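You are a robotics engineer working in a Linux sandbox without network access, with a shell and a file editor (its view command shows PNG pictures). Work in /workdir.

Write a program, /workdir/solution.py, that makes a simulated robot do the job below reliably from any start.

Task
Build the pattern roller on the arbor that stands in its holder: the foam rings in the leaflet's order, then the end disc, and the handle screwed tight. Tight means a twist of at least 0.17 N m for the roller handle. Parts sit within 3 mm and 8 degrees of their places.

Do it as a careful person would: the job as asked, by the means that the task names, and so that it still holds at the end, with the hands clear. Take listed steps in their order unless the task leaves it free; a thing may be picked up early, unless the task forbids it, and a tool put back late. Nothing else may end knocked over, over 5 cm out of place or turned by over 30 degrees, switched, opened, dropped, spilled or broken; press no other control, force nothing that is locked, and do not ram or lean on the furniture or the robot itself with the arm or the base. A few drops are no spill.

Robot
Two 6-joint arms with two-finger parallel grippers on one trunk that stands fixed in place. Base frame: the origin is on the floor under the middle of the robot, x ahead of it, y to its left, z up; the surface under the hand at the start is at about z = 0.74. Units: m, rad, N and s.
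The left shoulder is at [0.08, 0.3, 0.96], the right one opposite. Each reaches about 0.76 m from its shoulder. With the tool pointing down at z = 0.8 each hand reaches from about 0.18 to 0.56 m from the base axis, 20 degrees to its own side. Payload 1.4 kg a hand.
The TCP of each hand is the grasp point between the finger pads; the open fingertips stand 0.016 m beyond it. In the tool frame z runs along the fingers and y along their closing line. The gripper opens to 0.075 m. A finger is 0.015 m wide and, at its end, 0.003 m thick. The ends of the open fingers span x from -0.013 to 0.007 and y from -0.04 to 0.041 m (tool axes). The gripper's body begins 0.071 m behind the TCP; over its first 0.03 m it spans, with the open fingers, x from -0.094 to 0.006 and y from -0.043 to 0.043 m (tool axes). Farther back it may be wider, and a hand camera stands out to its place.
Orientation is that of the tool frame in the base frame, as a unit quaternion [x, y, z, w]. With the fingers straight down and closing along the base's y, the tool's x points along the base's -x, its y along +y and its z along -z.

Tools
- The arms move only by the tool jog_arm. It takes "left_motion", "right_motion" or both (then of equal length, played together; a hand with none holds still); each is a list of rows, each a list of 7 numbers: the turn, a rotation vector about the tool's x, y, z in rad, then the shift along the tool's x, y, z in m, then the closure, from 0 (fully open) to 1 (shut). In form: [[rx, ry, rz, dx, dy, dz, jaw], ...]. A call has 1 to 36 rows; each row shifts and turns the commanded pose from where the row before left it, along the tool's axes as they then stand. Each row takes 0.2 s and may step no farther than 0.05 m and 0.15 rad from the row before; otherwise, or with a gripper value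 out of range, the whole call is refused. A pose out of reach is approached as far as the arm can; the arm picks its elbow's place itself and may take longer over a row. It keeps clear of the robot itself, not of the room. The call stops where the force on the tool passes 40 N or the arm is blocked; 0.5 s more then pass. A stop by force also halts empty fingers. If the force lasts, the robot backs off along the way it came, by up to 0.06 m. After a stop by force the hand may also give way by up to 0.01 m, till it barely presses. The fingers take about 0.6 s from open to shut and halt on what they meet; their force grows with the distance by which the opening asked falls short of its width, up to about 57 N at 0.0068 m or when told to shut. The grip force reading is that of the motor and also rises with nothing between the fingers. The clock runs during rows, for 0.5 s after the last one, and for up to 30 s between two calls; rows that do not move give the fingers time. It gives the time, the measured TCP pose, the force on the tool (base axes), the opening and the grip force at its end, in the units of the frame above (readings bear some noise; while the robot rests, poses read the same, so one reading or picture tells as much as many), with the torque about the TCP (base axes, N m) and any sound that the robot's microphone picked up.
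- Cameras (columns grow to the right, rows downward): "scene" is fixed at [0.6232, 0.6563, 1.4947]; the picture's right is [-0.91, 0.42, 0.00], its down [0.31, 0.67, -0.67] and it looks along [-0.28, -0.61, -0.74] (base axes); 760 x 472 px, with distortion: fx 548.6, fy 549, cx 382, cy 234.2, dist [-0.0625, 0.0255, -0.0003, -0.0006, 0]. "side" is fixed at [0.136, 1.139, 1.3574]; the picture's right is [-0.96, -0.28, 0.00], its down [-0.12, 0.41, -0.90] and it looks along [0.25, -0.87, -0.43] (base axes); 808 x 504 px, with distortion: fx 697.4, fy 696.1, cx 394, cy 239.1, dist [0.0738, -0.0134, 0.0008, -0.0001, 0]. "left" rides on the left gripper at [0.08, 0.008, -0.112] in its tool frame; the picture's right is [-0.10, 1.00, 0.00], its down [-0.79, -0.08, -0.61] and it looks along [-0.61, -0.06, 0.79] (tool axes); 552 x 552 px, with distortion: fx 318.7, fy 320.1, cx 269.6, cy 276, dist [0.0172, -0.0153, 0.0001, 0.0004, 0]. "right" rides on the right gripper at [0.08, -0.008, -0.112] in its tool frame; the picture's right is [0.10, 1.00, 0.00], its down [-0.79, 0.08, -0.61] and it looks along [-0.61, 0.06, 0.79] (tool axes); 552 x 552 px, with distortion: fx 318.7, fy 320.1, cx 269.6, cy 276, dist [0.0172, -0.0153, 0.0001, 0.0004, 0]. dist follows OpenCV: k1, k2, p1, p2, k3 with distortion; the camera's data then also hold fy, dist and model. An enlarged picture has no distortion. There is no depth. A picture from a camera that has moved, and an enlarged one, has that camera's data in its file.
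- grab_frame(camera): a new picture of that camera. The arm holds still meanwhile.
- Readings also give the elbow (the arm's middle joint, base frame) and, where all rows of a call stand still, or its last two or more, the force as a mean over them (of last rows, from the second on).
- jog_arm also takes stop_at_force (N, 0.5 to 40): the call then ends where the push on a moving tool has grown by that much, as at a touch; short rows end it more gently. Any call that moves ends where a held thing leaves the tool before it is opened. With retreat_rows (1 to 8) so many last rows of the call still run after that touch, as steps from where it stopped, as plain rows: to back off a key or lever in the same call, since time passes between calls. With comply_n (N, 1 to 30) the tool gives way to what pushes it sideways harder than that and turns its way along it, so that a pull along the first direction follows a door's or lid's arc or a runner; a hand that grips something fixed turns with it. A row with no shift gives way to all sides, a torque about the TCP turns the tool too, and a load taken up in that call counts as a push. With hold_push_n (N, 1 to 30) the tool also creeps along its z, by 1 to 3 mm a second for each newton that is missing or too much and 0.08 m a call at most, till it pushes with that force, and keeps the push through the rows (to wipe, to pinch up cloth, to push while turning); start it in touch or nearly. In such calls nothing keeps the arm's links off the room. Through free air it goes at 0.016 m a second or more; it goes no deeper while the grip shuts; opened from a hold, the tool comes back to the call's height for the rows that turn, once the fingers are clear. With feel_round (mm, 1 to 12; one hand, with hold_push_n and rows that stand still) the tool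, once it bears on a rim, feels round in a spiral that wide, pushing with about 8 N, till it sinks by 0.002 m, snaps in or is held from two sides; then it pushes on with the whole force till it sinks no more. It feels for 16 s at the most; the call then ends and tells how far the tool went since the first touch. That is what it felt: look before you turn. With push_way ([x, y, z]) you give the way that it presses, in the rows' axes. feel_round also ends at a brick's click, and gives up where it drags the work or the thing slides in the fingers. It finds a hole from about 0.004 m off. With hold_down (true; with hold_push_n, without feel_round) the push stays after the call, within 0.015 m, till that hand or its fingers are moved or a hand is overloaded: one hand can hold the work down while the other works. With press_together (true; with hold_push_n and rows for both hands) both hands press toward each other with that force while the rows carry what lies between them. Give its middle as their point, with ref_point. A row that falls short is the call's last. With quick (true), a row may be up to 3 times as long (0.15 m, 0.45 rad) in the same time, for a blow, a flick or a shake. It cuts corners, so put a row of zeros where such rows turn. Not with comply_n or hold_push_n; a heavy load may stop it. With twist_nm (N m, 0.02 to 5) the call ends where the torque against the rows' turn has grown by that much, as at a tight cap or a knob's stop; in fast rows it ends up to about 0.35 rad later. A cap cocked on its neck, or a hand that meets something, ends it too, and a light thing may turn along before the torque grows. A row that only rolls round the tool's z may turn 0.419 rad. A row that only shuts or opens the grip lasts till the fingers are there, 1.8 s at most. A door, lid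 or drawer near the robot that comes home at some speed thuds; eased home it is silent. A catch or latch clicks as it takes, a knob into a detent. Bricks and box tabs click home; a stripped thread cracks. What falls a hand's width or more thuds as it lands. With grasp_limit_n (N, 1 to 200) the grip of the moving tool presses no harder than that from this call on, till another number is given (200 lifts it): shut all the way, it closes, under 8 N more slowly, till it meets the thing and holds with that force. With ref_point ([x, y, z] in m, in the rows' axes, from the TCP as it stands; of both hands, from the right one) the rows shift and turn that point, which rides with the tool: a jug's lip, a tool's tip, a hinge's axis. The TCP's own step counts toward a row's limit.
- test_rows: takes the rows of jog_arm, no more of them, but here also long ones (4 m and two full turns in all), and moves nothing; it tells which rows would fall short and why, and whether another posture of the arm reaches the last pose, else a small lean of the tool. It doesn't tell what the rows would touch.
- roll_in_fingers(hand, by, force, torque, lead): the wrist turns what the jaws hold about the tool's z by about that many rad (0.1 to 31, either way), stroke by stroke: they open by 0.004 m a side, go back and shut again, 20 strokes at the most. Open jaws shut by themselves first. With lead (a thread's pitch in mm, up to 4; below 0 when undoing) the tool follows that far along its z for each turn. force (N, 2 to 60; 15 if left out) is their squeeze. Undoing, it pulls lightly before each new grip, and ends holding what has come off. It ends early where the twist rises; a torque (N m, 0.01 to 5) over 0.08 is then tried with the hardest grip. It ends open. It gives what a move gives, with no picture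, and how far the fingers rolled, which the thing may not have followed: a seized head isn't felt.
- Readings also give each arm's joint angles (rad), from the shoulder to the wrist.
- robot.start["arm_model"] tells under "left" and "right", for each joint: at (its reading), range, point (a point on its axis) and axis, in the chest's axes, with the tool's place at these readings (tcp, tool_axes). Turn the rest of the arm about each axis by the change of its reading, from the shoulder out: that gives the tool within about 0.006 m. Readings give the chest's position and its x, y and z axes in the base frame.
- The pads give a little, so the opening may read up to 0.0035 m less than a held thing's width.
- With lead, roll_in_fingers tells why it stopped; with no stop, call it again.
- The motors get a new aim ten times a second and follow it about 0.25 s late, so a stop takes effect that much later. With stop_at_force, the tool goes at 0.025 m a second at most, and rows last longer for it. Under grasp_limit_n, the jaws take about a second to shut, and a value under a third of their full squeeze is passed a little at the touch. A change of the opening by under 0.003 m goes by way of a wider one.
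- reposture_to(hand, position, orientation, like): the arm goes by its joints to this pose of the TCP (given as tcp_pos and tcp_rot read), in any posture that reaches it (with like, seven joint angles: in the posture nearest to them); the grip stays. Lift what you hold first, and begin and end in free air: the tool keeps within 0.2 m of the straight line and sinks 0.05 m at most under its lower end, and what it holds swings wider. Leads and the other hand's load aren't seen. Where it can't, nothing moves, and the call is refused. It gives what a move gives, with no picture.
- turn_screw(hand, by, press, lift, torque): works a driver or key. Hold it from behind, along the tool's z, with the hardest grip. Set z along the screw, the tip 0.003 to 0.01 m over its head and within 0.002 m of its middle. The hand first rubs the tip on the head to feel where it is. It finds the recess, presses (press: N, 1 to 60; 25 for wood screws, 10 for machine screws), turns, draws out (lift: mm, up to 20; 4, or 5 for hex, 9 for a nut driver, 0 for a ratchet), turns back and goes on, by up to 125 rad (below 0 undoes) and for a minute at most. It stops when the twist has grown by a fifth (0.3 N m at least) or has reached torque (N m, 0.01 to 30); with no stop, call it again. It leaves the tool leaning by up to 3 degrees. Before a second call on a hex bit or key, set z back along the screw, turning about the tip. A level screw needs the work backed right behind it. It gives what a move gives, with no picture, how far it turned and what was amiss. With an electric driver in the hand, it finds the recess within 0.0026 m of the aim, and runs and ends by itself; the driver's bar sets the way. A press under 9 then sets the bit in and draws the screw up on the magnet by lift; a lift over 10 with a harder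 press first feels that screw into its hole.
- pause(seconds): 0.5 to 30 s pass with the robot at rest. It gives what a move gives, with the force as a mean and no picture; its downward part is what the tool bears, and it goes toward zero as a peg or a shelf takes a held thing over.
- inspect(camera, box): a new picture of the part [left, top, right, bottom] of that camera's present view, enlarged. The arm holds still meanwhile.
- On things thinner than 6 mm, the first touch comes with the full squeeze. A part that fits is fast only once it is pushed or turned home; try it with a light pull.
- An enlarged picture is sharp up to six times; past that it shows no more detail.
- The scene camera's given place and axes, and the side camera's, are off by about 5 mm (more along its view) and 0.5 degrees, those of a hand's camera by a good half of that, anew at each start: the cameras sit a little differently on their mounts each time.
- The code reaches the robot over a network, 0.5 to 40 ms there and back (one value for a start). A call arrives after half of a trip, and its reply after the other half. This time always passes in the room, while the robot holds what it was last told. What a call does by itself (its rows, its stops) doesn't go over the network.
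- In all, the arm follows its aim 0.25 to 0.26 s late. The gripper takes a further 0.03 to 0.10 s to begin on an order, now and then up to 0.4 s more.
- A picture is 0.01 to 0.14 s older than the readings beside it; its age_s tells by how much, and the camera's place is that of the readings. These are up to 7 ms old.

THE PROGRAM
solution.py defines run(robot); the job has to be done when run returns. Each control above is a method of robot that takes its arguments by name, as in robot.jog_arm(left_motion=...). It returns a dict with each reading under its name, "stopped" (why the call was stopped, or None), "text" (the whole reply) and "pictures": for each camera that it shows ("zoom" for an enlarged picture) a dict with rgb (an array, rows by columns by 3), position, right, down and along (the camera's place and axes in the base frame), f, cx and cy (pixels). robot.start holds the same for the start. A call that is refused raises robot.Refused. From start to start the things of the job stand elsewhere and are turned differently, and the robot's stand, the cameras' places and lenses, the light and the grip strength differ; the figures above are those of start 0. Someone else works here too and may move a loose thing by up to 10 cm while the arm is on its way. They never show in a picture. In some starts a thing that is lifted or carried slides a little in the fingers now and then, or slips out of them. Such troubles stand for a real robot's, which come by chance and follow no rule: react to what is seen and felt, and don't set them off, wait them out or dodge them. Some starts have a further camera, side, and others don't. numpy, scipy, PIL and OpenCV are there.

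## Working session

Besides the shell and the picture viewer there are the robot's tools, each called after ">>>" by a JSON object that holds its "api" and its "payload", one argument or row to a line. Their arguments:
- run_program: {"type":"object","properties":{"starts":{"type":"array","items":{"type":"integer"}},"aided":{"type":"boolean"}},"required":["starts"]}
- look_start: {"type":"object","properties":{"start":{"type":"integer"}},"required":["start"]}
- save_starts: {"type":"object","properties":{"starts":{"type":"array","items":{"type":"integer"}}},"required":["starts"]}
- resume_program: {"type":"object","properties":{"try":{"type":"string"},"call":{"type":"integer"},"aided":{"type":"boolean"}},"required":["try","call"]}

Start 0 reads:
t: 0.0
left_tcp_pos: [0.3261, 0.2965, 1.0229]
left_tcp_rot: [0.003, 1.0, -0.008, 0.003]
left_contact_force: [0.4, 0.4, 0.4]
left_ft_torque: [-0.02, -0.02, 0.01]
left_gripper_width: 0.075
left_grip_force: 0.0
left_joint angles: [0.003, 0.154, 0.0, 1.489, 1.494, 1.555, -0.003]
left_elbow: [0.12, 0.2999, 1.2211]
right_tcp_pos: [0.3989, -0.2977, 0.8828]
right_tcp_rot: [-0.013, 1.0, -0.001, 0.008]
right_contact_force: [0.0, 0.2, -0.2]
right_ft_torque: [0.01, -0.02, 0.02]
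right_gripper_width: 0.075
right_grip_force: 0.0
right_joint angles: [0.009, 0.463, 0.0, 1.641, 1.023, 1.573, -0.017]
right_elbow: [0.1982, -0.2989, 1.1957]
chest position: [-0.0001, -0.0, 0.96]
chest axes: [[1.0, 0.0, 0.0], [0.0, 1.0, 0.0], [0.0, 0.0, 1.0]]
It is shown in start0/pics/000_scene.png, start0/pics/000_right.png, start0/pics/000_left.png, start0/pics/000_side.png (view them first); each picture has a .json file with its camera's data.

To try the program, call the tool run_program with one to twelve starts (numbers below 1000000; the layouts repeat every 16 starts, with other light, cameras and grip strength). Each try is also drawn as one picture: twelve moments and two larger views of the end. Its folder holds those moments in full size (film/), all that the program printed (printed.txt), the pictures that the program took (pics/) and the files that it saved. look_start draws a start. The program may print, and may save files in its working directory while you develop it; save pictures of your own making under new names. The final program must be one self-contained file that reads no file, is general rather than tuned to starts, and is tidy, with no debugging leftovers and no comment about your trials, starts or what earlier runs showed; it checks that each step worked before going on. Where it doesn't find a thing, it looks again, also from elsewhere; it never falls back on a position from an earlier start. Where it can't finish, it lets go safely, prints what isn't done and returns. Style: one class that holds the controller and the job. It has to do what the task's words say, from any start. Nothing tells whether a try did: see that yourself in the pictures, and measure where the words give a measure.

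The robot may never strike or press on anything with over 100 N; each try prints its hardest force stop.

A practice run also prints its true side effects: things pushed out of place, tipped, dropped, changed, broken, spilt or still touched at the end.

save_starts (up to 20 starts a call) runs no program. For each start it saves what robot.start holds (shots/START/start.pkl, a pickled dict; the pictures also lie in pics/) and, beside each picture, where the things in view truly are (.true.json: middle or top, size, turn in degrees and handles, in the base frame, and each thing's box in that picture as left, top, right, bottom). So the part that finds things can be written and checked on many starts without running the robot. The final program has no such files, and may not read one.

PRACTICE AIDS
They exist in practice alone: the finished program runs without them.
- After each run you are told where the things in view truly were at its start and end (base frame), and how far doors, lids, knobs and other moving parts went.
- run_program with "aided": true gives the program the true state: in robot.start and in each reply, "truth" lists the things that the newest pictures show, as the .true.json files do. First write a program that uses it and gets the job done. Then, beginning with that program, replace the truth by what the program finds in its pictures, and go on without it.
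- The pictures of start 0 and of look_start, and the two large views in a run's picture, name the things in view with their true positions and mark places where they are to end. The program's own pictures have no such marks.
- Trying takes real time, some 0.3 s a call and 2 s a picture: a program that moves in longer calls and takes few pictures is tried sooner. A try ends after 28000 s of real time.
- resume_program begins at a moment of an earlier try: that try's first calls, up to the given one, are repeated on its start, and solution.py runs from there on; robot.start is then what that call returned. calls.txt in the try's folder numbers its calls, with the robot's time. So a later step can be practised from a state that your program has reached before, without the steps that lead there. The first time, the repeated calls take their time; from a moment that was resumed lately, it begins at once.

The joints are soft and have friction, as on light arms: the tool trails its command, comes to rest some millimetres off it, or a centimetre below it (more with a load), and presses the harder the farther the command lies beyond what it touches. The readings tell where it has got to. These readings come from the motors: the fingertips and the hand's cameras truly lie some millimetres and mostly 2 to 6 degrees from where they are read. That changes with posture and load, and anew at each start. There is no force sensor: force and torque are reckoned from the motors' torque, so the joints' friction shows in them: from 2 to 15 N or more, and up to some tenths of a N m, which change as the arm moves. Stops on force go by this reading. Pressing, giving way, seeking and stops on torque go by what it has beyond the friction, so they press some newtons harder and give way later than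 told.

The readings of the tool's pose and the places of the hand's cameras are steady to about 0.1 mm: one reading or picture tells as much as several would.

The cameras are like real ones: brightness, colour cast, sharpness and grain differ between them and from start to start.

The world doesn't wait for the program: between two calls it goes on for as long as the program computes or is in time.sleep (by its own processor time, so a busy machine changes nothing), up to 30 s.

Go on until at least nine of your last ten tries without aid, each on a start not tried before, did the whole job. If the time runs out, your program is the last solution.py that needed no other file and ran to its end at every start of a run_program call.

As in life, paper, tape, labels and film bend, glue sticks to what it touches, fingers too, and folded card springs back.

```bash
cd /workdir; ls -laR . | head -60; nproc; free -g; python3 -c "import cv2,scipy,numpy;print(cv2.__version__,scipy.__version__,numpy.__version__)"; pip list 2>/dev/null
```

```text
.:
total 16
drwxr-xr-x  4 agent agent 4096 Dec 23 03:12 .
drwxr-xr-x 22 root  root  4096 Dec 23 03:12 ..
drwxr-xr-x  2 agent agent 4096 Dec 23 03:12 pics
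drwxr-xr-x  3 agent agent 4096 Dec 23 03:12 start0

./pics:
total 8
drwxr-xr-x 2 agent agent 4096 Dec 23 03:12 .
drwxr-xr-x 4 agent agent 4096 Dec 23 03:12 ..

./start0:
total 12
drwxr-xr-x 3 agent agent 4096 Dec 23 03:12 .
drwxr-xr-x 4 agent agent 4096 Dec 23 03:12 ..
drwxr-xr-x 2 agent agent 4096 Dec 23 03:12 pics

./start0/pics:
total 1868
drwxr-xr-x 2 agent agent   4096 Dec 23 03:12 .
drwxr-xr-x 3 agent agent   4096 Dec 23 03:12 ..
-rw-r--r-- 1 agent agent    277 Jan  1  1970 000_left.json
-rw-r--r-- 1 agent agent 348398 Jan  1  1970 000_left.png
-rw-r--r-- 1 agent agent    277 Jan  1  1970 000_right.json
-rw-r--r-- 1 agent agent 419716 Jan  1  1970 000_right.png
-rw-r--r-- 1 agent agent    276 Jan  1  1970 000_scene.json
-rw-r--r-- 1 agent agent 526785 Jan  1  1970 000_scene.png
-rw-r--r-- 1 agent agent    273 Jan  1  1970 000_side.json
-rw-r--r-- 1 agent agent 584845 Jan  1  1970 000_side.png
2
               total        used        free      shared  buff/cache   available
Mem:               3           0           3           0           0           3
Swap:              0           0           0
4.12.0 1.16.1 2.3.5
```

View /workdir/start0/pics/000_scene.png

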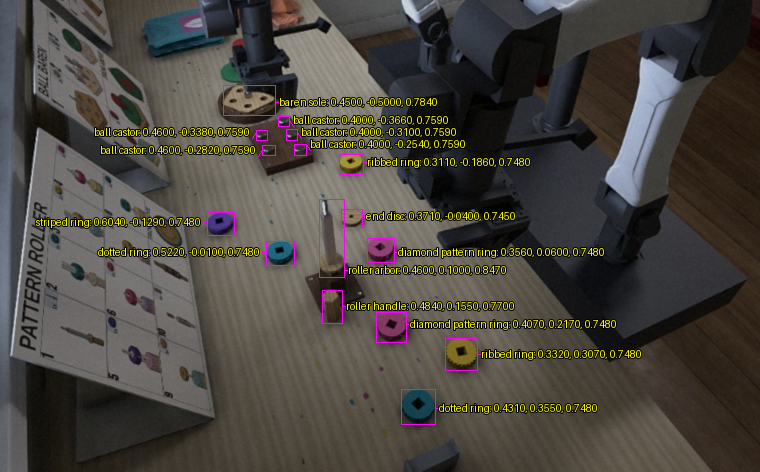

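View /workdir/start0/pics/000_right.png

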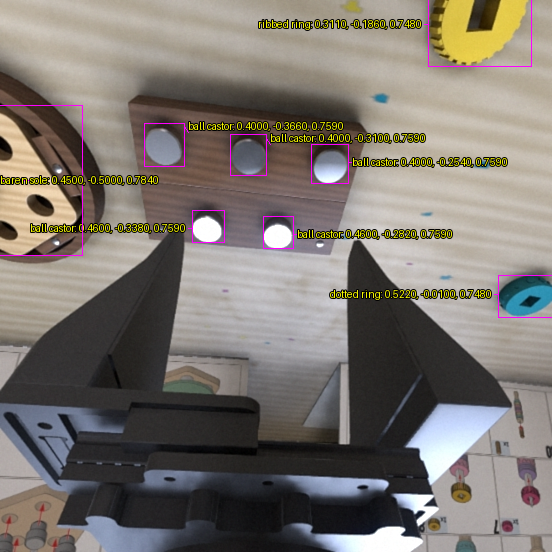

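View /workdir/start0/pics/000_left.png

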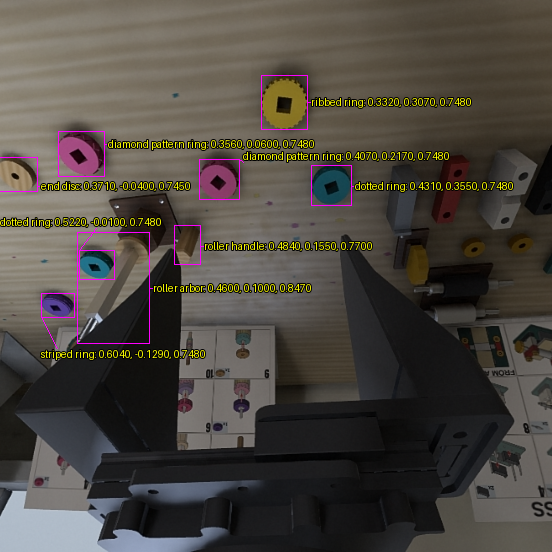

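View /workdir/start0/pics/000_side.png

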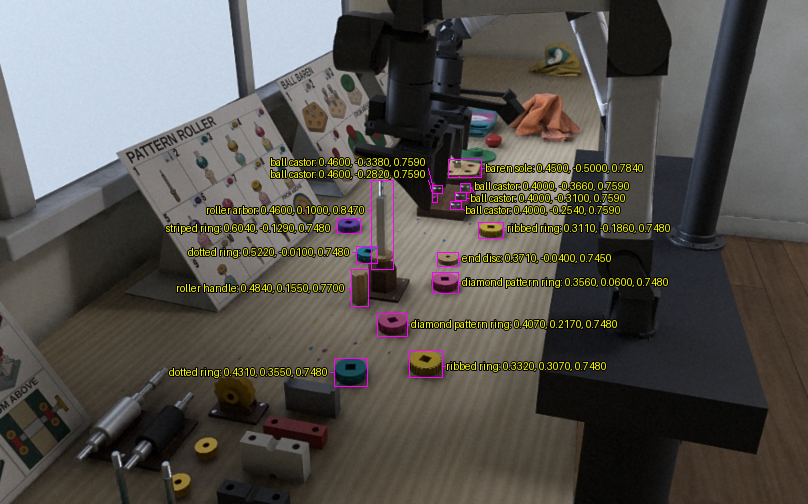

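>>> {"api": "save_starts", "payload": {
  "starts": [0,1,2,3,4,5,6,7,8,9,10,11,12,13,14,15,16,17,18,19]
}}

```text
shots/0: start.pkl, pics/000_scene.true.json, pics/000_right.true.json, pics/000_left.true.json, pics/000_side.true.json
shots/1: start.pkl, pics/000_scene.true.json, pics/000_right.true.json, pics/000_left.true.json, pics/000_side.true.json
shots/2: start.pkl, pics/000_scene.true.json, pics/000_right.true.json, pics/000_left.true.json, pics/000_side.true.json
shots/3: start.pkl, pics/000_scene.true.json, pics/000_right.true.json, pics/000_left.true.json, pics/000_side.true.json
shots/4: start.pkl, pics/000_scene.true.json, pics/000_right.true.json, pics/000_left.true.json, pics/000_side.true.json
shots/5: start.pkl, pics/000_scene.true.json, pics/000_right.true.json, pics/000_left.true.json, pics/000_side.true.json
shots/6: start.pkl, pics/000_scene.true.json, pics/000_right.true.json, pics/000_left.true.json, pics/000_side.true.json
shots/7: start.pkl, pics/000_scene.true.json, pics/000_right.true.json, pics/000_left.true.json, pics/000_side.true.json
shots/8: start.pkl, pics/000_scene.true.json, pics/000_right.true.json, pics/000_left.true.json, pics/000_side.true.json
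shots/9: start.pkl, pics/000_scene.true.json, pics/000_right.true.json, pics/000_left.true.json, pics/000_side.true.json
shots/10: start.pkl, pics/000_scene.true.json, pics/000_right.true.json, pics/000_left.true.json, pics/000_side.true.json
shots/11: start.pkl, pics/000_scene.true.json, pics/000_right.true.json, pics/000_left.true.json, pics/000_side.true.json
shots/12: start.pkl, pics/000_scene.true.json, pics/000_right.true.json, pics/000_left.true.json, pics/000_side.true.json
shots/13: start.pkl, pics/000_scene.true.json, pics/000_right.true.json, pics/000_left.true.json, pics/000_side.true.json
shots/14: start.pkl, pics/000_scene.true.json, pics/000_right.true.json, pics/000_left.true.json, pics/000_side.true.json
shots/15: start.pkl, pics/000_scene.true.json, pics/000_right.true.json, pics/000_left.true.json, pics/000_side.true.json
shots/16: start.pkl, pics/000_scene.true.json, pics/000_right.true.json, pics/000_left.true.json, pics/000_side.true.json
shots/17: start.pkl, pics/000_scene.true.json, pics/000_right.true.json, pics/000_left.true.json, pics/000_side.true.json
shots/18: start.pkl, pics/000_scene.true.json, pics/000_right.true.json, pics/000_left.true.json, pics/000_side.true.json
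shots/19: start.pkl, pics/000_scene.true.json, pics/000_right.true.json, pics/000_left.true.json, pics/000_side.true.json
```

```bash
cd /workdir; mkdir -p tmp; python3 -c "
import cv2,numpy as np
for cam in ['scene','side']:
  for b in range(4):
    ims=[]
    for s in range(b*4,b*4+4):
        im=cv2.imread(f'shots/{s}/pics/000_{cam}.png'); print(s,cam,im.shape); im=cv2.resize(im,(800,500)); cv2.putText(im,str(s),(10,30),0,1,(0,255,255),2); ims.append(im)
    cv2.imwrite(f'tmp/{cam}{b}.png',np.vstack([np.hstack(ims[:2]),np.hstack(ims[2:])]))
"
```

```text
0 scene (472, 760, 3)
1 scene (472, 760, 3)
2 scene (472, 760, 3)
3 scene (472, 760, 3)
4 scene (472, 760, 3)
5 scene (472, 760, 3)
6 scene (472, 760, 3)
7 scene (472, 760, 3)
8 scene (472, 760, 3)
9 scene (472, 760, 3)
10 scene (472, 760, 3)
11 scene (472, 760, 3)
12 scene (472, 760, 3)
13 scene (472, 760, 3)
14 scene (472, 760, 3)
15 scene (472, 760, 3)
0 side (504, 808, 3)
1 side (504, 808, 3)
2 side (504, 808, 3)
3 side (504, 808, 3)
4 side (504, 808, 3)
5 side (504, 808, 3)
6 side (504, 808, 3)
7 side (504, 808, 3)
8 side (504, 808, 3)
9 side (504, 808, 3)
10 side (504, 808, 3)
11 side (504, 808, 3)
12 side (504, 808, 3)
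13 side (504, 808, 3)
14 side (504, 808, 3)
15 side (504, 808, 3)
```

View /workdir/tmp/scene0.png

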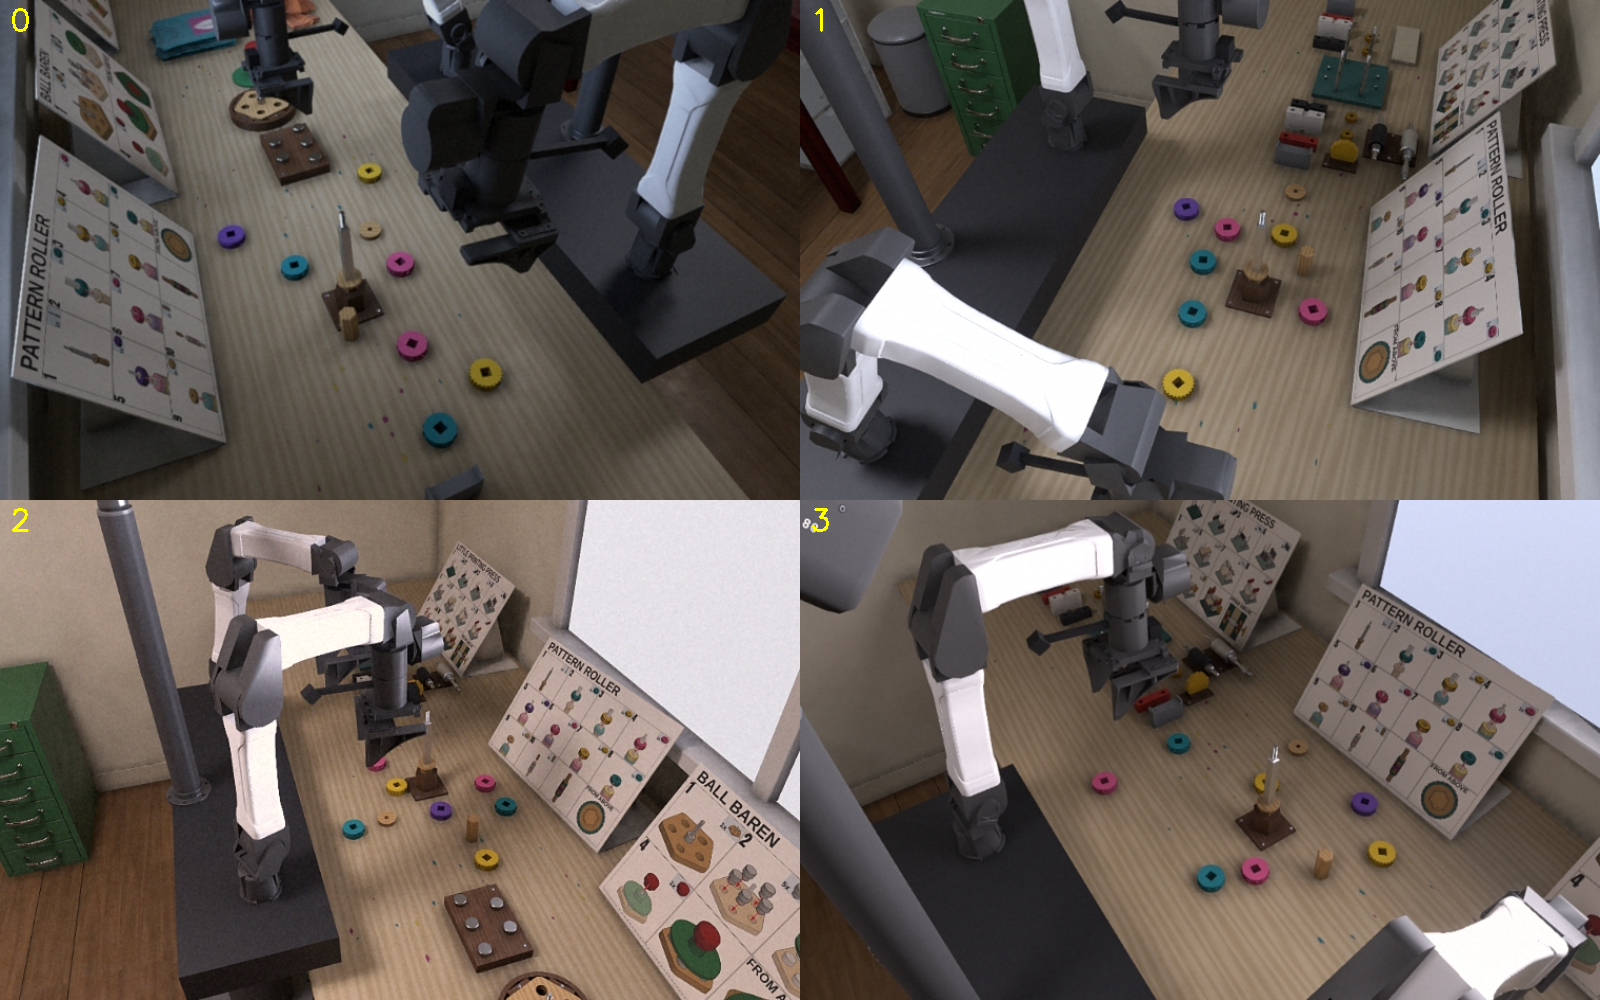

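View /workdir/tmp/scene1.png

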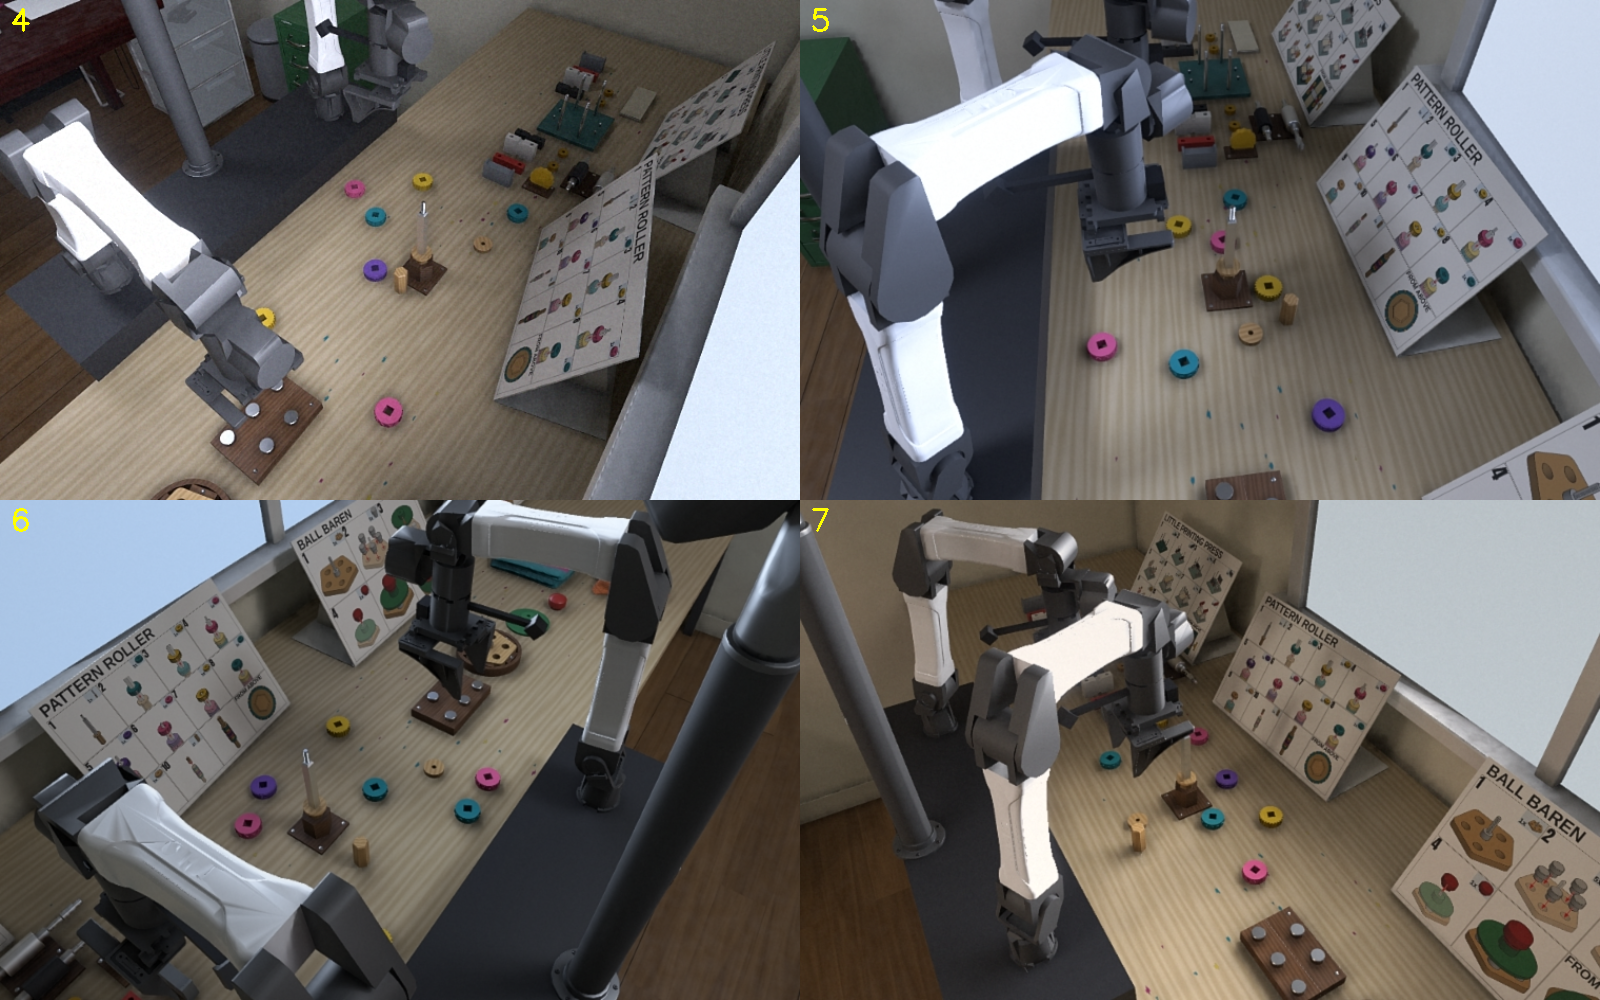

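View /workdir/tmp/scene2.png

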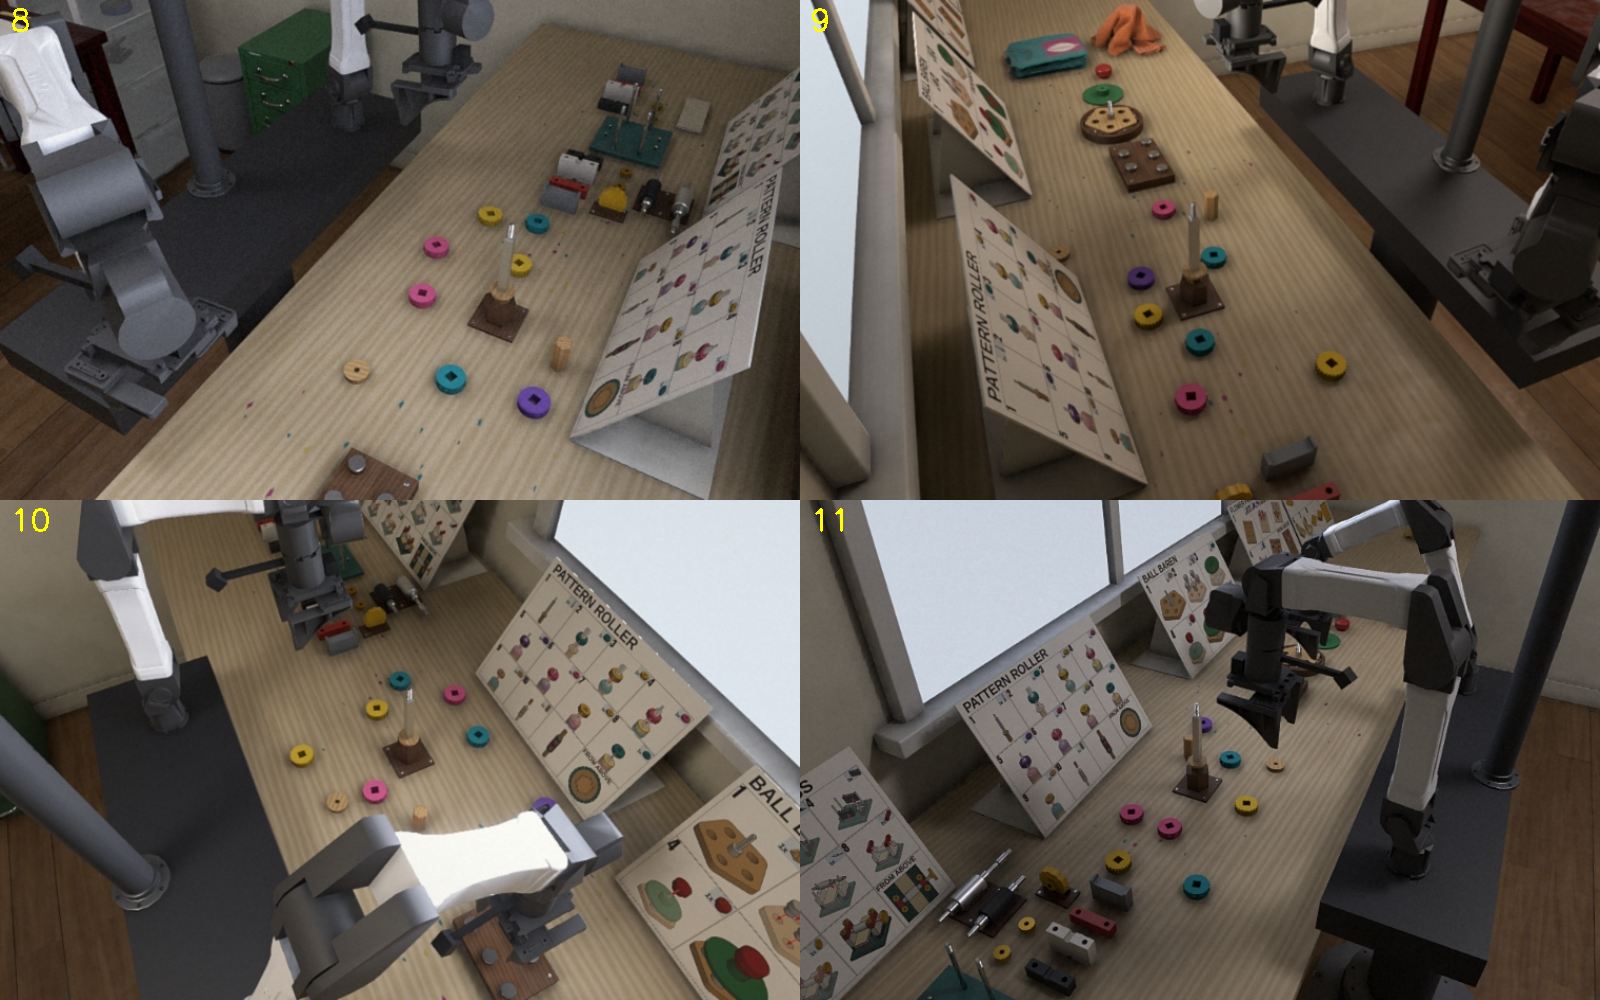

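View /workdir/tmp/scene3.png

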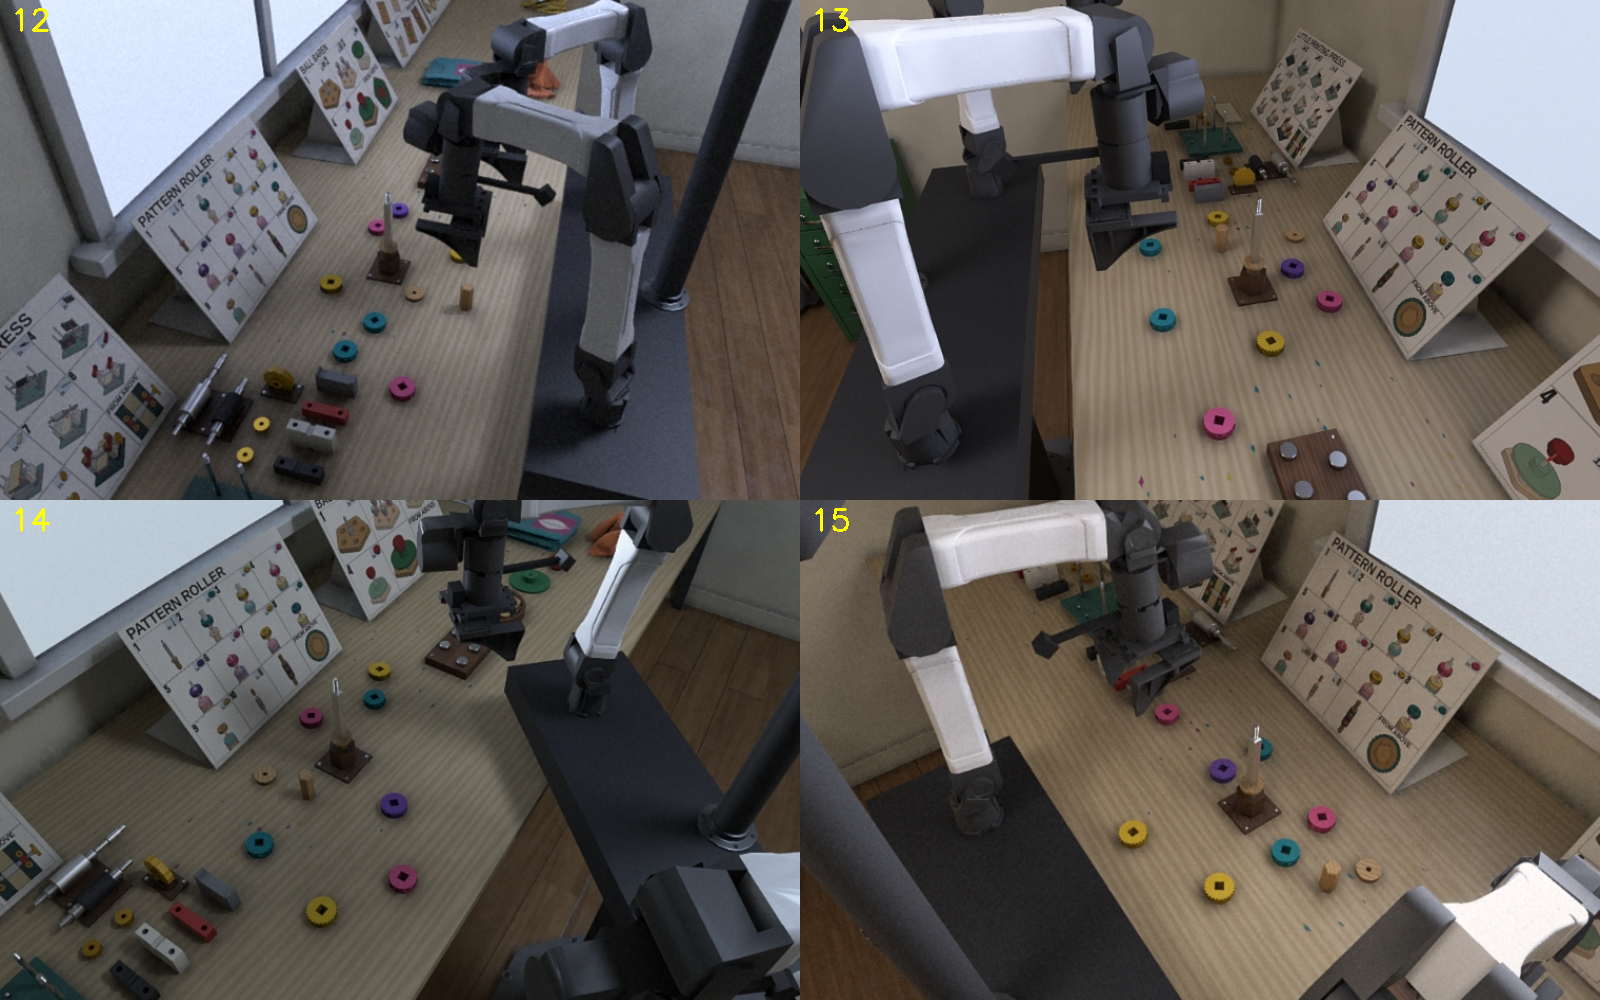

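```bash
cd /workdir; python3 -c "
import json,glob,pickle
for s in range(20):
    th={}
    for c in ['scene','side','left','right']:
        for t in json.load(open(f'shots/{s}/pics/000_{c}.true.json'))['things']:
            if 'castor' in t['name']: continue
            th.setdefault((t['name'],tuple(t['centre']),t['yaw']),[]).append(c[:2])
    d=pickle.load(open(f'shots/{s}/start.pkl','rb'))
    print(s,'scene',d['scene']['position'],d['scene']['f'],'side',d['side']['position'],d['left_tcp_pos'],d['right_tcp_pos'],d['chest position'])
    print('   ','; '.join(f'{k[0].split()[0 if not k[0].startswith(\"roller\") else 1][:4]} {k[1][0]:.2f},{k[1][1]:.2f},{k[2]:.0f}'+('' if 'sc' in v else '!') for k,v in sorted(th.items())))
"
```

```text
Traceback (most recent call last):
  File "<string>", line 10, in <module>
    print(s,'scene',d['scene']['position'],d['scene']['f'],'side',d['side']['position'],d['left_tcp_pos'],d['right_tcp_pos'],d['chest position'])
                    ~^^^^^^^^^
KeyError: 'scene'
```

```bash
cd /workdir; python3 -c "
import json,glob,pickle
for s in range(20):
    th={}
    for c in ['scene','side','left','right']:
        for t in json.load(open(f'shots/{s}/pics/000_{c}.true.json'))['things']:
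            if 'castor' in t['name']: continue
            th.setdefault((t['name'],tuple(t['centre']),t['yaw']),[]).append(c[:2])
    d=pickle.load(open(f'shots/{s}/start.pkl','rb')); P=d['pictures']
    print(s,'scene',P['scene']['position'].round(2),P['scene']['f'],'side',P['side']['position'].round(2),[round(x,2) for x in d['left_tcp_pos']+d['right_tcp_pos']],d['chest position'][2], P['left']['f'])
    print('   ','; '.join(f'{k[0].split()[0 if not k[0].startswith(\"roller\") else 1][:4]} {k[1][0]:.2f},{k[1][1]:.2f}'+(f',{k[1][2]},{k[2]:.0f}' if 'arbor' in k[0] else '')+('' if 'sc' in v else '!') for k,v in sorted(th.items())))
"
```

```text
0 scene [0.62 0.66 1.49] 548.6 side [0.14 1.14 1.36] [0.33, 0.3, 1.02, 0.4, -0.3, 0.88] 0.96 318.7
    bare 0.45,-0.50; diam 0.36,0.06; diam 0.41,0.22; dott 0.43,0.35; dott 0.52,-0.01; end 0.37,-0.04; ribb 0.31,-0.19; ribb 0.33,0.31; arbo 0.46,0.10,0.847,-90; hand 0.48,0.15; stri 0.60,-0.13
1 scene [ 0.56 -0.47  1.61] 593.6 side [-0.04  0.77  1.25] [0.28, 0.28, 1.02, 0.4, -0.29, 0.88] 0.9601 318.7
    bare 0.45,-0.45; diam 0.38,0.27; diam 0.56,0.14; dott 0.36,0.18; dott 0.37,0.07; end 0.48,0.41; ribb 0.39,-0.06; ribb 0.48,0.29; arbo 0.46,0.15,0.847,-90; hand 0.53,0.22; stri 0.29,0.30
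2 scene [ 0.08 -1.04  1.65] 593.6 side [ 0.15 -1.62  1.41] [0.26, 0.08, 1.02, 0.28, -0.18, 1.02] 0.9597 318.7
    bed 0.46,0.34; diam 0.37,0.11; diam 0.59,-0.04; dott 0.27,-0.09; dott 0.60,-0.13; end 0.34,-0.08; ribb 0.39,0.01; ribb 0.50,-0.26; arbo 0.46,0.00,0.847,-90; hand 0.49,-0.19; stri 0.46,-0.10
3 scene [ 0.03 -0.37  1.66] 593.6 side [-0.18  1.17  1.14] [0.31, 0.32, 1.02, 0.4, -0.3, 0.88] 0.9599 318.7
    bare 0.50,-0.45; diam 0.31,0.40; diam 0.43,0.08; dott 0.36,0.11; dott 0.48,0.41; end 0.68,0.27; ribb 0.57,0.22; ribb 0.64,-0.01; arbo 0.51,0.15,0.847,-90; hand 0.53,0.02; stri 0.69,0.08
4 scene [ 0.78 -0.42  1.56] 473.0 side [0.07 0.83 1.28] [0.27, 0.19, 1.02, 0.4, -0.3, 0.88] 0.9601 318.7
    bare 0.45,-0.50; diam 0.20,0.21; diam 0.58,-0.18; dott 0.29,0.17; dott 0.55,0.36; end 0.53,0.24; ribb 0.28,-0.17; ribb 0.32,0.32; arbo 0.46,0.10,0.847,-90; hand 0.45,0.04; stri 0.38,0.05
5 scene [ 0.33 -0.58  1.58] 569.8 side [ 0.12 -1.16  1.13] [0.28, 0.2, 1.02, 0.26, -0.08, 1.02] 0.9601 318.7
    bed 0.46,0.39; diam 0.24,-0.04; diam 0.47,0.16; dott 0.37,-0.09; dott 0.51,0.27; end 0.48,-0.05; hand 0.55,0.42; red 0.46,0.45; ribb 0.39,0.21; ribb 0.53,0.04; arbo 0.46,0.05,0.847,-90; hand 0.55,-0.02; stri 0.57,-0.20
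6 scene [-0.03  0.4   1.66] 593.6 side [ 0.11 -0.86  1.23] [0.31, 0.3, 1.02, 0.3, -0.26, 1.02] 0.9602 318.7
    bed 0.46,0.29; diam 0.26,-0.32; diam 0.56,0.02; dott 0.26,-0.23; dott 0.42,-0.17; end 0.36,-0.28; hand 0.55,0.32; red 0.46,0.35; ribb 0.24,0.07; ribb 0.58,-0.27; arbo 0.46,-0.05,0.847,-90; hand 0.35,-0.04; stri 0.60,-0.06; whit 0.46,0.41
7 scene [ 0.02 -0.86  1.69] 593.6 side [0.06 0.7  1.08] [0.26, 0.1, 1.02, 0.3, -0.15, 1.02] 0.96 318.7
    bed 0.46,0.29; diam 0.48,-0.28; diam 0.58,0.11; dott 0.37,0.14; dott 0.48,-0.13; end 0.34,-0.05; hand 0.55,0.32; red 0.46,0.35; ribb 0.53,0.22; ribb 0.58,-0.18; arbo 0.46,-0.05,0.847,-90; hand 0.32,-0.11; stri 0.56,-0.04
8 scene [ 0.71 -0.65  1.54] 593.6 side [0.31 0.82 1.15] [0.29, 0.17, 1.02, 0.28, -0.43, 1.02] 0.9602 318.7
    bare 0.50,-0.55; diam 0.34,0.15; diam 0.38,0.03; dott 0.49,0.31; dott 0.49,-0.11; end 0.36,-0.16; ribb 0.40,0.28; ribb 0.50,0.18; arbo 0.51,0.05,0.847,-90; hand 0.63,0.00; stri 0.62,-0.09
9 scene [0.76 0.75 1.52] 590.8 side [ 0.08 -0.67  1.12] [0.26, 0.47, 1.02, 0.3, -0.15, 1.02] 0.9601 318.7
    bed 0.51,0.39; blac 0.51,0.56; diam 0.48,-0.19; diam 0.59,0.24; dott 0.44,-0.03; dott 0.54,0.15; end 0.71,-0.14; red 0.51,0.45; ribb 0.37,0.27; ribb 0.60,0.07; arbo 0.51,0.05,0.847,-90; hand 0.40,-0.14; stri 0.58,-0.02; whit 0.51,0.51
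10 scene [ 0.19 -0.43  1.63] 499.6 side [0.1  0.75 1.14] [0.31, 0.24, 1.02, 0.4, -0.3, 0.88] 0.9599 318.7
    bare 0.45,-0.50; diam 0.36,0.05; diam 0.62,0.20; dott 0.53,0.28; dott 0.61,0.08; end 0.29,0.06; ribb 0.27,0.19; ribb 0.45,0.23; arbo 0.46,0.10,0.847,-90; hand 0.41,-0.05; stri 0.64,-0.13
11 scene [0.05 1.06 1.59] 593.6 side [-0.11  0.77  1.08] [0.3, 0.26, 1.02, 0.4, -0.3, 0.88] 0.96 318.7
    bare 0.50,-0.45; diam 0.50,0.29; diam 0.59,0.29; dott 0.39,0.40; dott 0.48,0.04; end 0.39,0.01; ribb 0.39,0.17; ribb 0.54,0.41; arbo 0.51,0.15,0.847,-90; hand 0.57,0.07; stri 0.60,-0.05
12 scene [0.2  0.95 1.66] 593.6 side [-0.05 -0.66  1.16] [0.29, 0.16, 1.02, 0.26, -0.09, 1.02] 0.9601 318.7
    bed 0.51,0.29; diam 0.39,0.26; diam 0.58,-0.18; dott 0.49,0.12; dott 0.52,0.20; end 0.43,0.01; hand 0.60,0.32; red 0.51,0.35; ribb 0.37,-0.14; ribb 0.61,0.04; arbo 0.51,-0.05,0.847,-90; hand 0.32,0.02; stri 0.55,-0.26; whit 0.51,0.41
13 scene [ 0.3  -0.68  1.39] 472.3 side [0.36 0.93 1.18] [0.27, 0.46, 1.02, 0.29, -0.17, 1.02] 0.9599 318.7
    bed 0.56,0.34; blac 0.56,0.52; diam 0.42,-0.28; diam 0.69,-0.07; dott 0.38,-0.05; dott 0.38,0.17; end 0.70,0.14; red 0.56,0.40; ribb 0.55,-0.15; ribb 0.55,0.24; arbo 0.56,0.00,0.847,-90; hand 0.53,0.14; stri 0.66,0.04; whit 0.56,0.46
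14 scene [0.56 0.44 1.64] 593.0 side [0.92 0.55 1.16] [0.31, 0.3, 1.02, 0.23, -0.32, 1.02] 0.9602 318.7
    diam 0.45,-0.08; diam 0.55,-0.48; dott 0.41,-0.51; dott 0.67,-0.20; end 0.65,-0.35; ribb 0.39,-0.60; ribb 0.58,-0.05; arbo 0.50,-0.36,0.847,-135; hand 0.58,-0.29; stri 0.43,-0.23
15 scene [ 0.03 -0.34  1.62] 593.6 side [0.03 0.77 1.31] [0.3, 0.25, 1.02, 0.4, -0.3, 0.88] 0.96 318.7
    bare 0.45,-0.45; diam 0.46,0.42; diam 0.54,0.06; dott 0.45,0.04; dott 0.55,0.24; end 0.54,-0.06; ribb 0.27,0.21; ribb 0.33,0.05; arbo 0.46,0.15,0.847,-90; hand 0.47,-0.04; stri 0.47,0.24
16 scene [0.81 0.49 1.54] 519.5 side [0.2  0.85 1.09] [0.29, 0.27, 1.02, 0.4, -0.3, 0.88] 0.9601 318.7
    bare 0.45,-0.50; diam 0.36,0.06; diam 0.41,0.22; dott 0.43,0.35; dott 0.52,-0.01; end 0.37,-0.04; ribb 0.31,-0.19; ribb 0.33,0.31; arbo 0.46,0.10,0.847,-90; hand 0.48,0.15; stri 0.60,-0.13
17 scene [0.24 0.81 1.38] 568.3 side [ 0.09 -0.7   1.26] [0.32, 0.35, 1.02, 0.4, -0.3, 0.88] 0.96 318.7
    bare 0.45,-0.45; diam 0.38,0.27; diam 0.56,0.14; dott 0.36,0.18; dott 0.37,0.07; end 0.48,0.41; ribb 0.39,-0.06; ribb 0.48,0.29; arbo 0.46,0.15,0.847,-90; hand 0.53,0.22; stri 0.29,0.30
18 scene [ 0.36 -0.77  1.43] 551.1 side [ 0.16 -1.61  1.28] [0.31, 0.3, 1.02, 0.3, -0.15, 1.02] 0.9602 318.7
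    bed 0.46,0.34; blac 0.46,0.52; diam 0.37,0.11; diam 0.59,-0.04; dott 0.27,-0.09; dott 0.60,-0.13; end 0.34,-0.08; hand 0.55,0.37; red 0.46,0.40; ribb 0.39,0.01; ribb 0.50,-0.26; arbo 0.46,0.00,0.847,-90; hand 0.49,-0.19; stri 0.46,-0.10; whit 0.46,0.46
19 scene [ 0.04 -0.62  1.95] 593.6 side [0.24 0.91 1.29] [0.26, 0.3, 1.02, 0.4, -0.3, 0.88] 0.96 318.7
    bare 0.50,-0.45; diam 0.31,0.40; diam 0.43,0.08; dott 0.36,0.11; dott 0.48,0.41; end 0.68,0.27; ribb 0.57,0.22; ribb 0.64,-0.01; arbo 0.51,0.15,0.847,-90; hand 0.53,0.02; stri 0.69,0.08
```

```bash
cd /workdir; cat > solution.py <<'EOF'
import numpy as np, pickle, os, sys, time
def run(robot):
    print(os.getcwd(), sys.version, [a for a in dir(robot) if not a.startswith('_')])
    s=robot.start
    print(s.get('truth'))
    r=robot.inspect(camera='side', box=[110,85,340,315]); print(r['text']); print({k:v for k,v in r['pictures']['zoom'].items() if k!='rgb'}, r['pictures']['zoom']['rgb'].shape, r.keys())
    r=robot.inspect(camera='side', box=[320,175,460,315]); print(r['pictures']['zoom']['rgb'].shape)
    r=robot.inspect(camera='side', box=[350,170,410,230]); print(r['pictures']['zoom']['rgb'].shape)
    r=robot.inspect(camera='scene', box=[280,190,420,330])
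    r=robot.inspect(camera='left', box=[238,56,330,148]); print({k:v for k,v in r['pictures']['zoom'].items() if k!='rgb'}, r['pictures']['zoom']['rgb'].shape)
    r=robot.inspect(camera='left', box=[180,120,364,240]); print(r['pictures']['zoom']['rgb'].shape)
    r=robot.jog_arm(left_motion=[[0,0,0,0,0,0.01,0]]); print(r['text'], r.keys(), r['pictures'].keys())
    r=robot.test_rows(left_motion=[[0,0,0,-0.3,0,0.01,0]]); print(r)
EOF
```

```text
(no output)
```

>>> {"api": "run_program", "payload": {
  "starts": [0],
  "aided": true
}}

```text
start 0: the program ran to its end; ended at 1 s after 8 calls; force stops 0; side effects: none; picture: runs/002_start0/film.png
truly, at the start (base frame, m): dotted ring middle [0.431, 0.355, 0.748], turned 107.0 degrees; ribbed ring middle [0.311, -0.186, 0.748], turned -170.0 degrees; diamond pattern ring middle [0.407, 0.217, 0.748], turned -142.0 degrees; striped ring middle [0.604, -0.129, 0.748], turned 175.0 degrees; diamond pattern ring middle [0.356, 0.06, 0.748], turned -165.0 degrees; ribbed ring middle [0.332, 0.307, 0.748], turned 166.0 degrees; dotted ring middle [0.522, -0.01, 0.748], turned 173.0 degrees; end disc middle [0.371, -0.04, 0.745], turned -26.0 degrees; roller handle middle [0.484, 0.155, 0.77], turned 119.0 degrees; ball castor middle [0.4, -0.31, 0.759], turned 90.0 degrees; ball castor middle [0.4, -0.254, 0.759], turned 90.0 degrees; ball castor middle [0.46, -0.282, 0.759], turned 90.0 degrees; ball castor middle [0.4, -0.366, 0.759], turned 90.0 degrees; ball castor middle [0.46, -0.338, 0.759], turned 90.0 degrees; baren sole middle [0.45, -0.5, 0.784], turned -90.0 degrees; roller arbor middle [0.46, 0.1, 0.847], turned -90.0 degrees
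truly, at the end (base frame, m): dotted ring middle [0.431, 0.355, 0.748], turned 107.0 degrees; ribbed ring middle [0.311, -0.186, 0.748], turned -170.0 degrees; diamond pattern ring middle [0.407, 0.217, 0.748], turned -142.0 degrees; striped ring middle [0.604, -0.129, 0.748], turned 175.0 degrees; diamond pattern ring middle [0.356, 0.06, 0.748], turned -165.0 degrees; ribbed ring middle [0.332, 0.307, 0.748], turned 166.0 degrees; dotted ring middle [0.522, -0.01, 0.748], turned 173.0 degrees; end disc middle [0.371, -0.04, 0.745], turned -26.0 degrees; roller handle middle [0.484, 0.155, 0.77], turned 119.0 degrees; ball castor middle [0.4, -0.31, 0.759], turned 90.0 degrees; ball castor middle [0.4, -0.254, 0.759], turned 90.0 degrees; ball castor middle [0.46, -0.282, 0.759], turned 90.0 degrees; ball castor middle [0.4, -0.366, 0.759], turned 90.0 degrees; ball castor middle [0.46, -0.338, 0.759], turned 90.0 degrees; baren sole middle [0.45, -0.5, 0.784], turned -90.0 degrees; roller arbor middle [0.46, 0.1, 0.847], turned -90.0 degrees
m here)', 'left hand would fall short': 'row 1 (row 1: joint 4 at its end (1 is at the shoulder); short by 0.226 m and 0.0 rad; no clear posture reaches the last pose from here)', 'truth': [{'name': 'dotted ring', 'centre': [0.431, 0.355, 0.748], 'size': [0.048, 0.048, 0.016], 'yaw': 107.0, 'tilt': 0, 'foot_top_z': [0.74, 0.756]}, {'name': 'ribbed ring', 'centre': [0.311, -0.186, 0.748], 'size': [0.048, 0.048, 0.016], 'yaw': -170.0, 'tilt': 0, 'foot_top_z': [0.74, 0.756]}, {'name': 'diamond pattern ring', 'centre': [0.407, 0.217, 0.748], 'size': [0.048, 0.048, 0.016], 'yaw': -142.0, 'tilt': 0, 'foot_top_z': [0.74, 0.756]}, {'name': 'striped ring', 'centre': [0.604, -0.129, 0.748], 'size': [0.048, 0.048, 0.016], 'yaw': 175.0, 'tilt':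 0, 'foot_top_z': [0.74, 0.756]}, {'name': 'diamond pattern ring', 'centre': [0.356, 0.06, 0.748], 'size': [0.048, 0.048, 0.016], 'yaw': -165.0, 'tilt': 0, 'foot_top_z': [0.74, 0.756]}, {'name': 'ribbed ring', 'centre': [0.332, 0.307, 0.748], 'size': [0.048, 0.048, 0.016], 'yaw': 166.0, 'tilt': 0, 'foot_top_z': [0.74, 0.756]}, {'name': 'dotted ring', 'centre': [0.522, -0.01, 0.748], 'size': [0.048, 0.048, 0.016], 'yaw': 173.0, 'tilt': 0, 'foot_top_z': [0.74, 0.756]}, {'name': 'end disc', 'centre': [0.371, -0.04, 0.745], 'size': [0.04, 0.04, 0.01], 'yaw': -26.0, 'tilt': 0, 'foot_top_z': [0.74, 0.75]}, {'name': 'roller handle', 'centre': [0.484, 0.155, 0.77], 'size': [0.024, 0.028, 0.06], 'yaw': 119.0, 'tilt': 0, 'foot_top_z': [0.74, 0.8]}, {'name': 'ball castor', 'centre': [0.4, -0.31, 0.759], 'size': [0.024, 0.024, 0.027], 'yaw': 90.0, 'tilt': 0, 'foot_top_z': [0.746, 0.773]}, {'name': 'ball castor', 'centre': [0.4, -0.254, 0.759], 'size': [0.024, 0.024, 0.027], 'yaw': 90.0, 'tilt': 0, 'foot_top_z': [0.746, 0.773]}, {'name': 'ball castor', 'centre': [0.46, -0.282, 0.759], 'size': [0.024, 0.024, 0.027], 'yaw': 90.0, 'tilt': 0, 'foot_top_z': [0.746, 0.773]}, {'name': 'ball castor', 'centre': [0.4, -0.366, 0.759], 'size': [0.024, 0.024, 0.027], 'yaw': 90.0, 'tilt': 0, 'foot_top_z': [0.746, 0.773]}, {'name': 'ball castor', 'centre': [0.46, -0.338, 0.759], 'size': [0.024, 0.024, 0.027], 'yaw': 90.0, 'tilt': 0, 'foot_top_z': [0.746, 0.773]}, {'name': 'baren sole', 'centre': [0.45, -0.5, 0.784], 'size': [0.123, 0.117, 0.059], 'yaw': -90.0, 'tilt': 0, 'foot_top_z': [0.754, 0.813]}, {'name': 'roller arbor', 'centre': [0.46, 0.1, 0.847], 'size': [0.04, 0.04, 0.202], 'yaw': -90.0, 'tilt': 0, 'foot_top_z': [0.746, 0.948]}], 'pictures': {}}
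```

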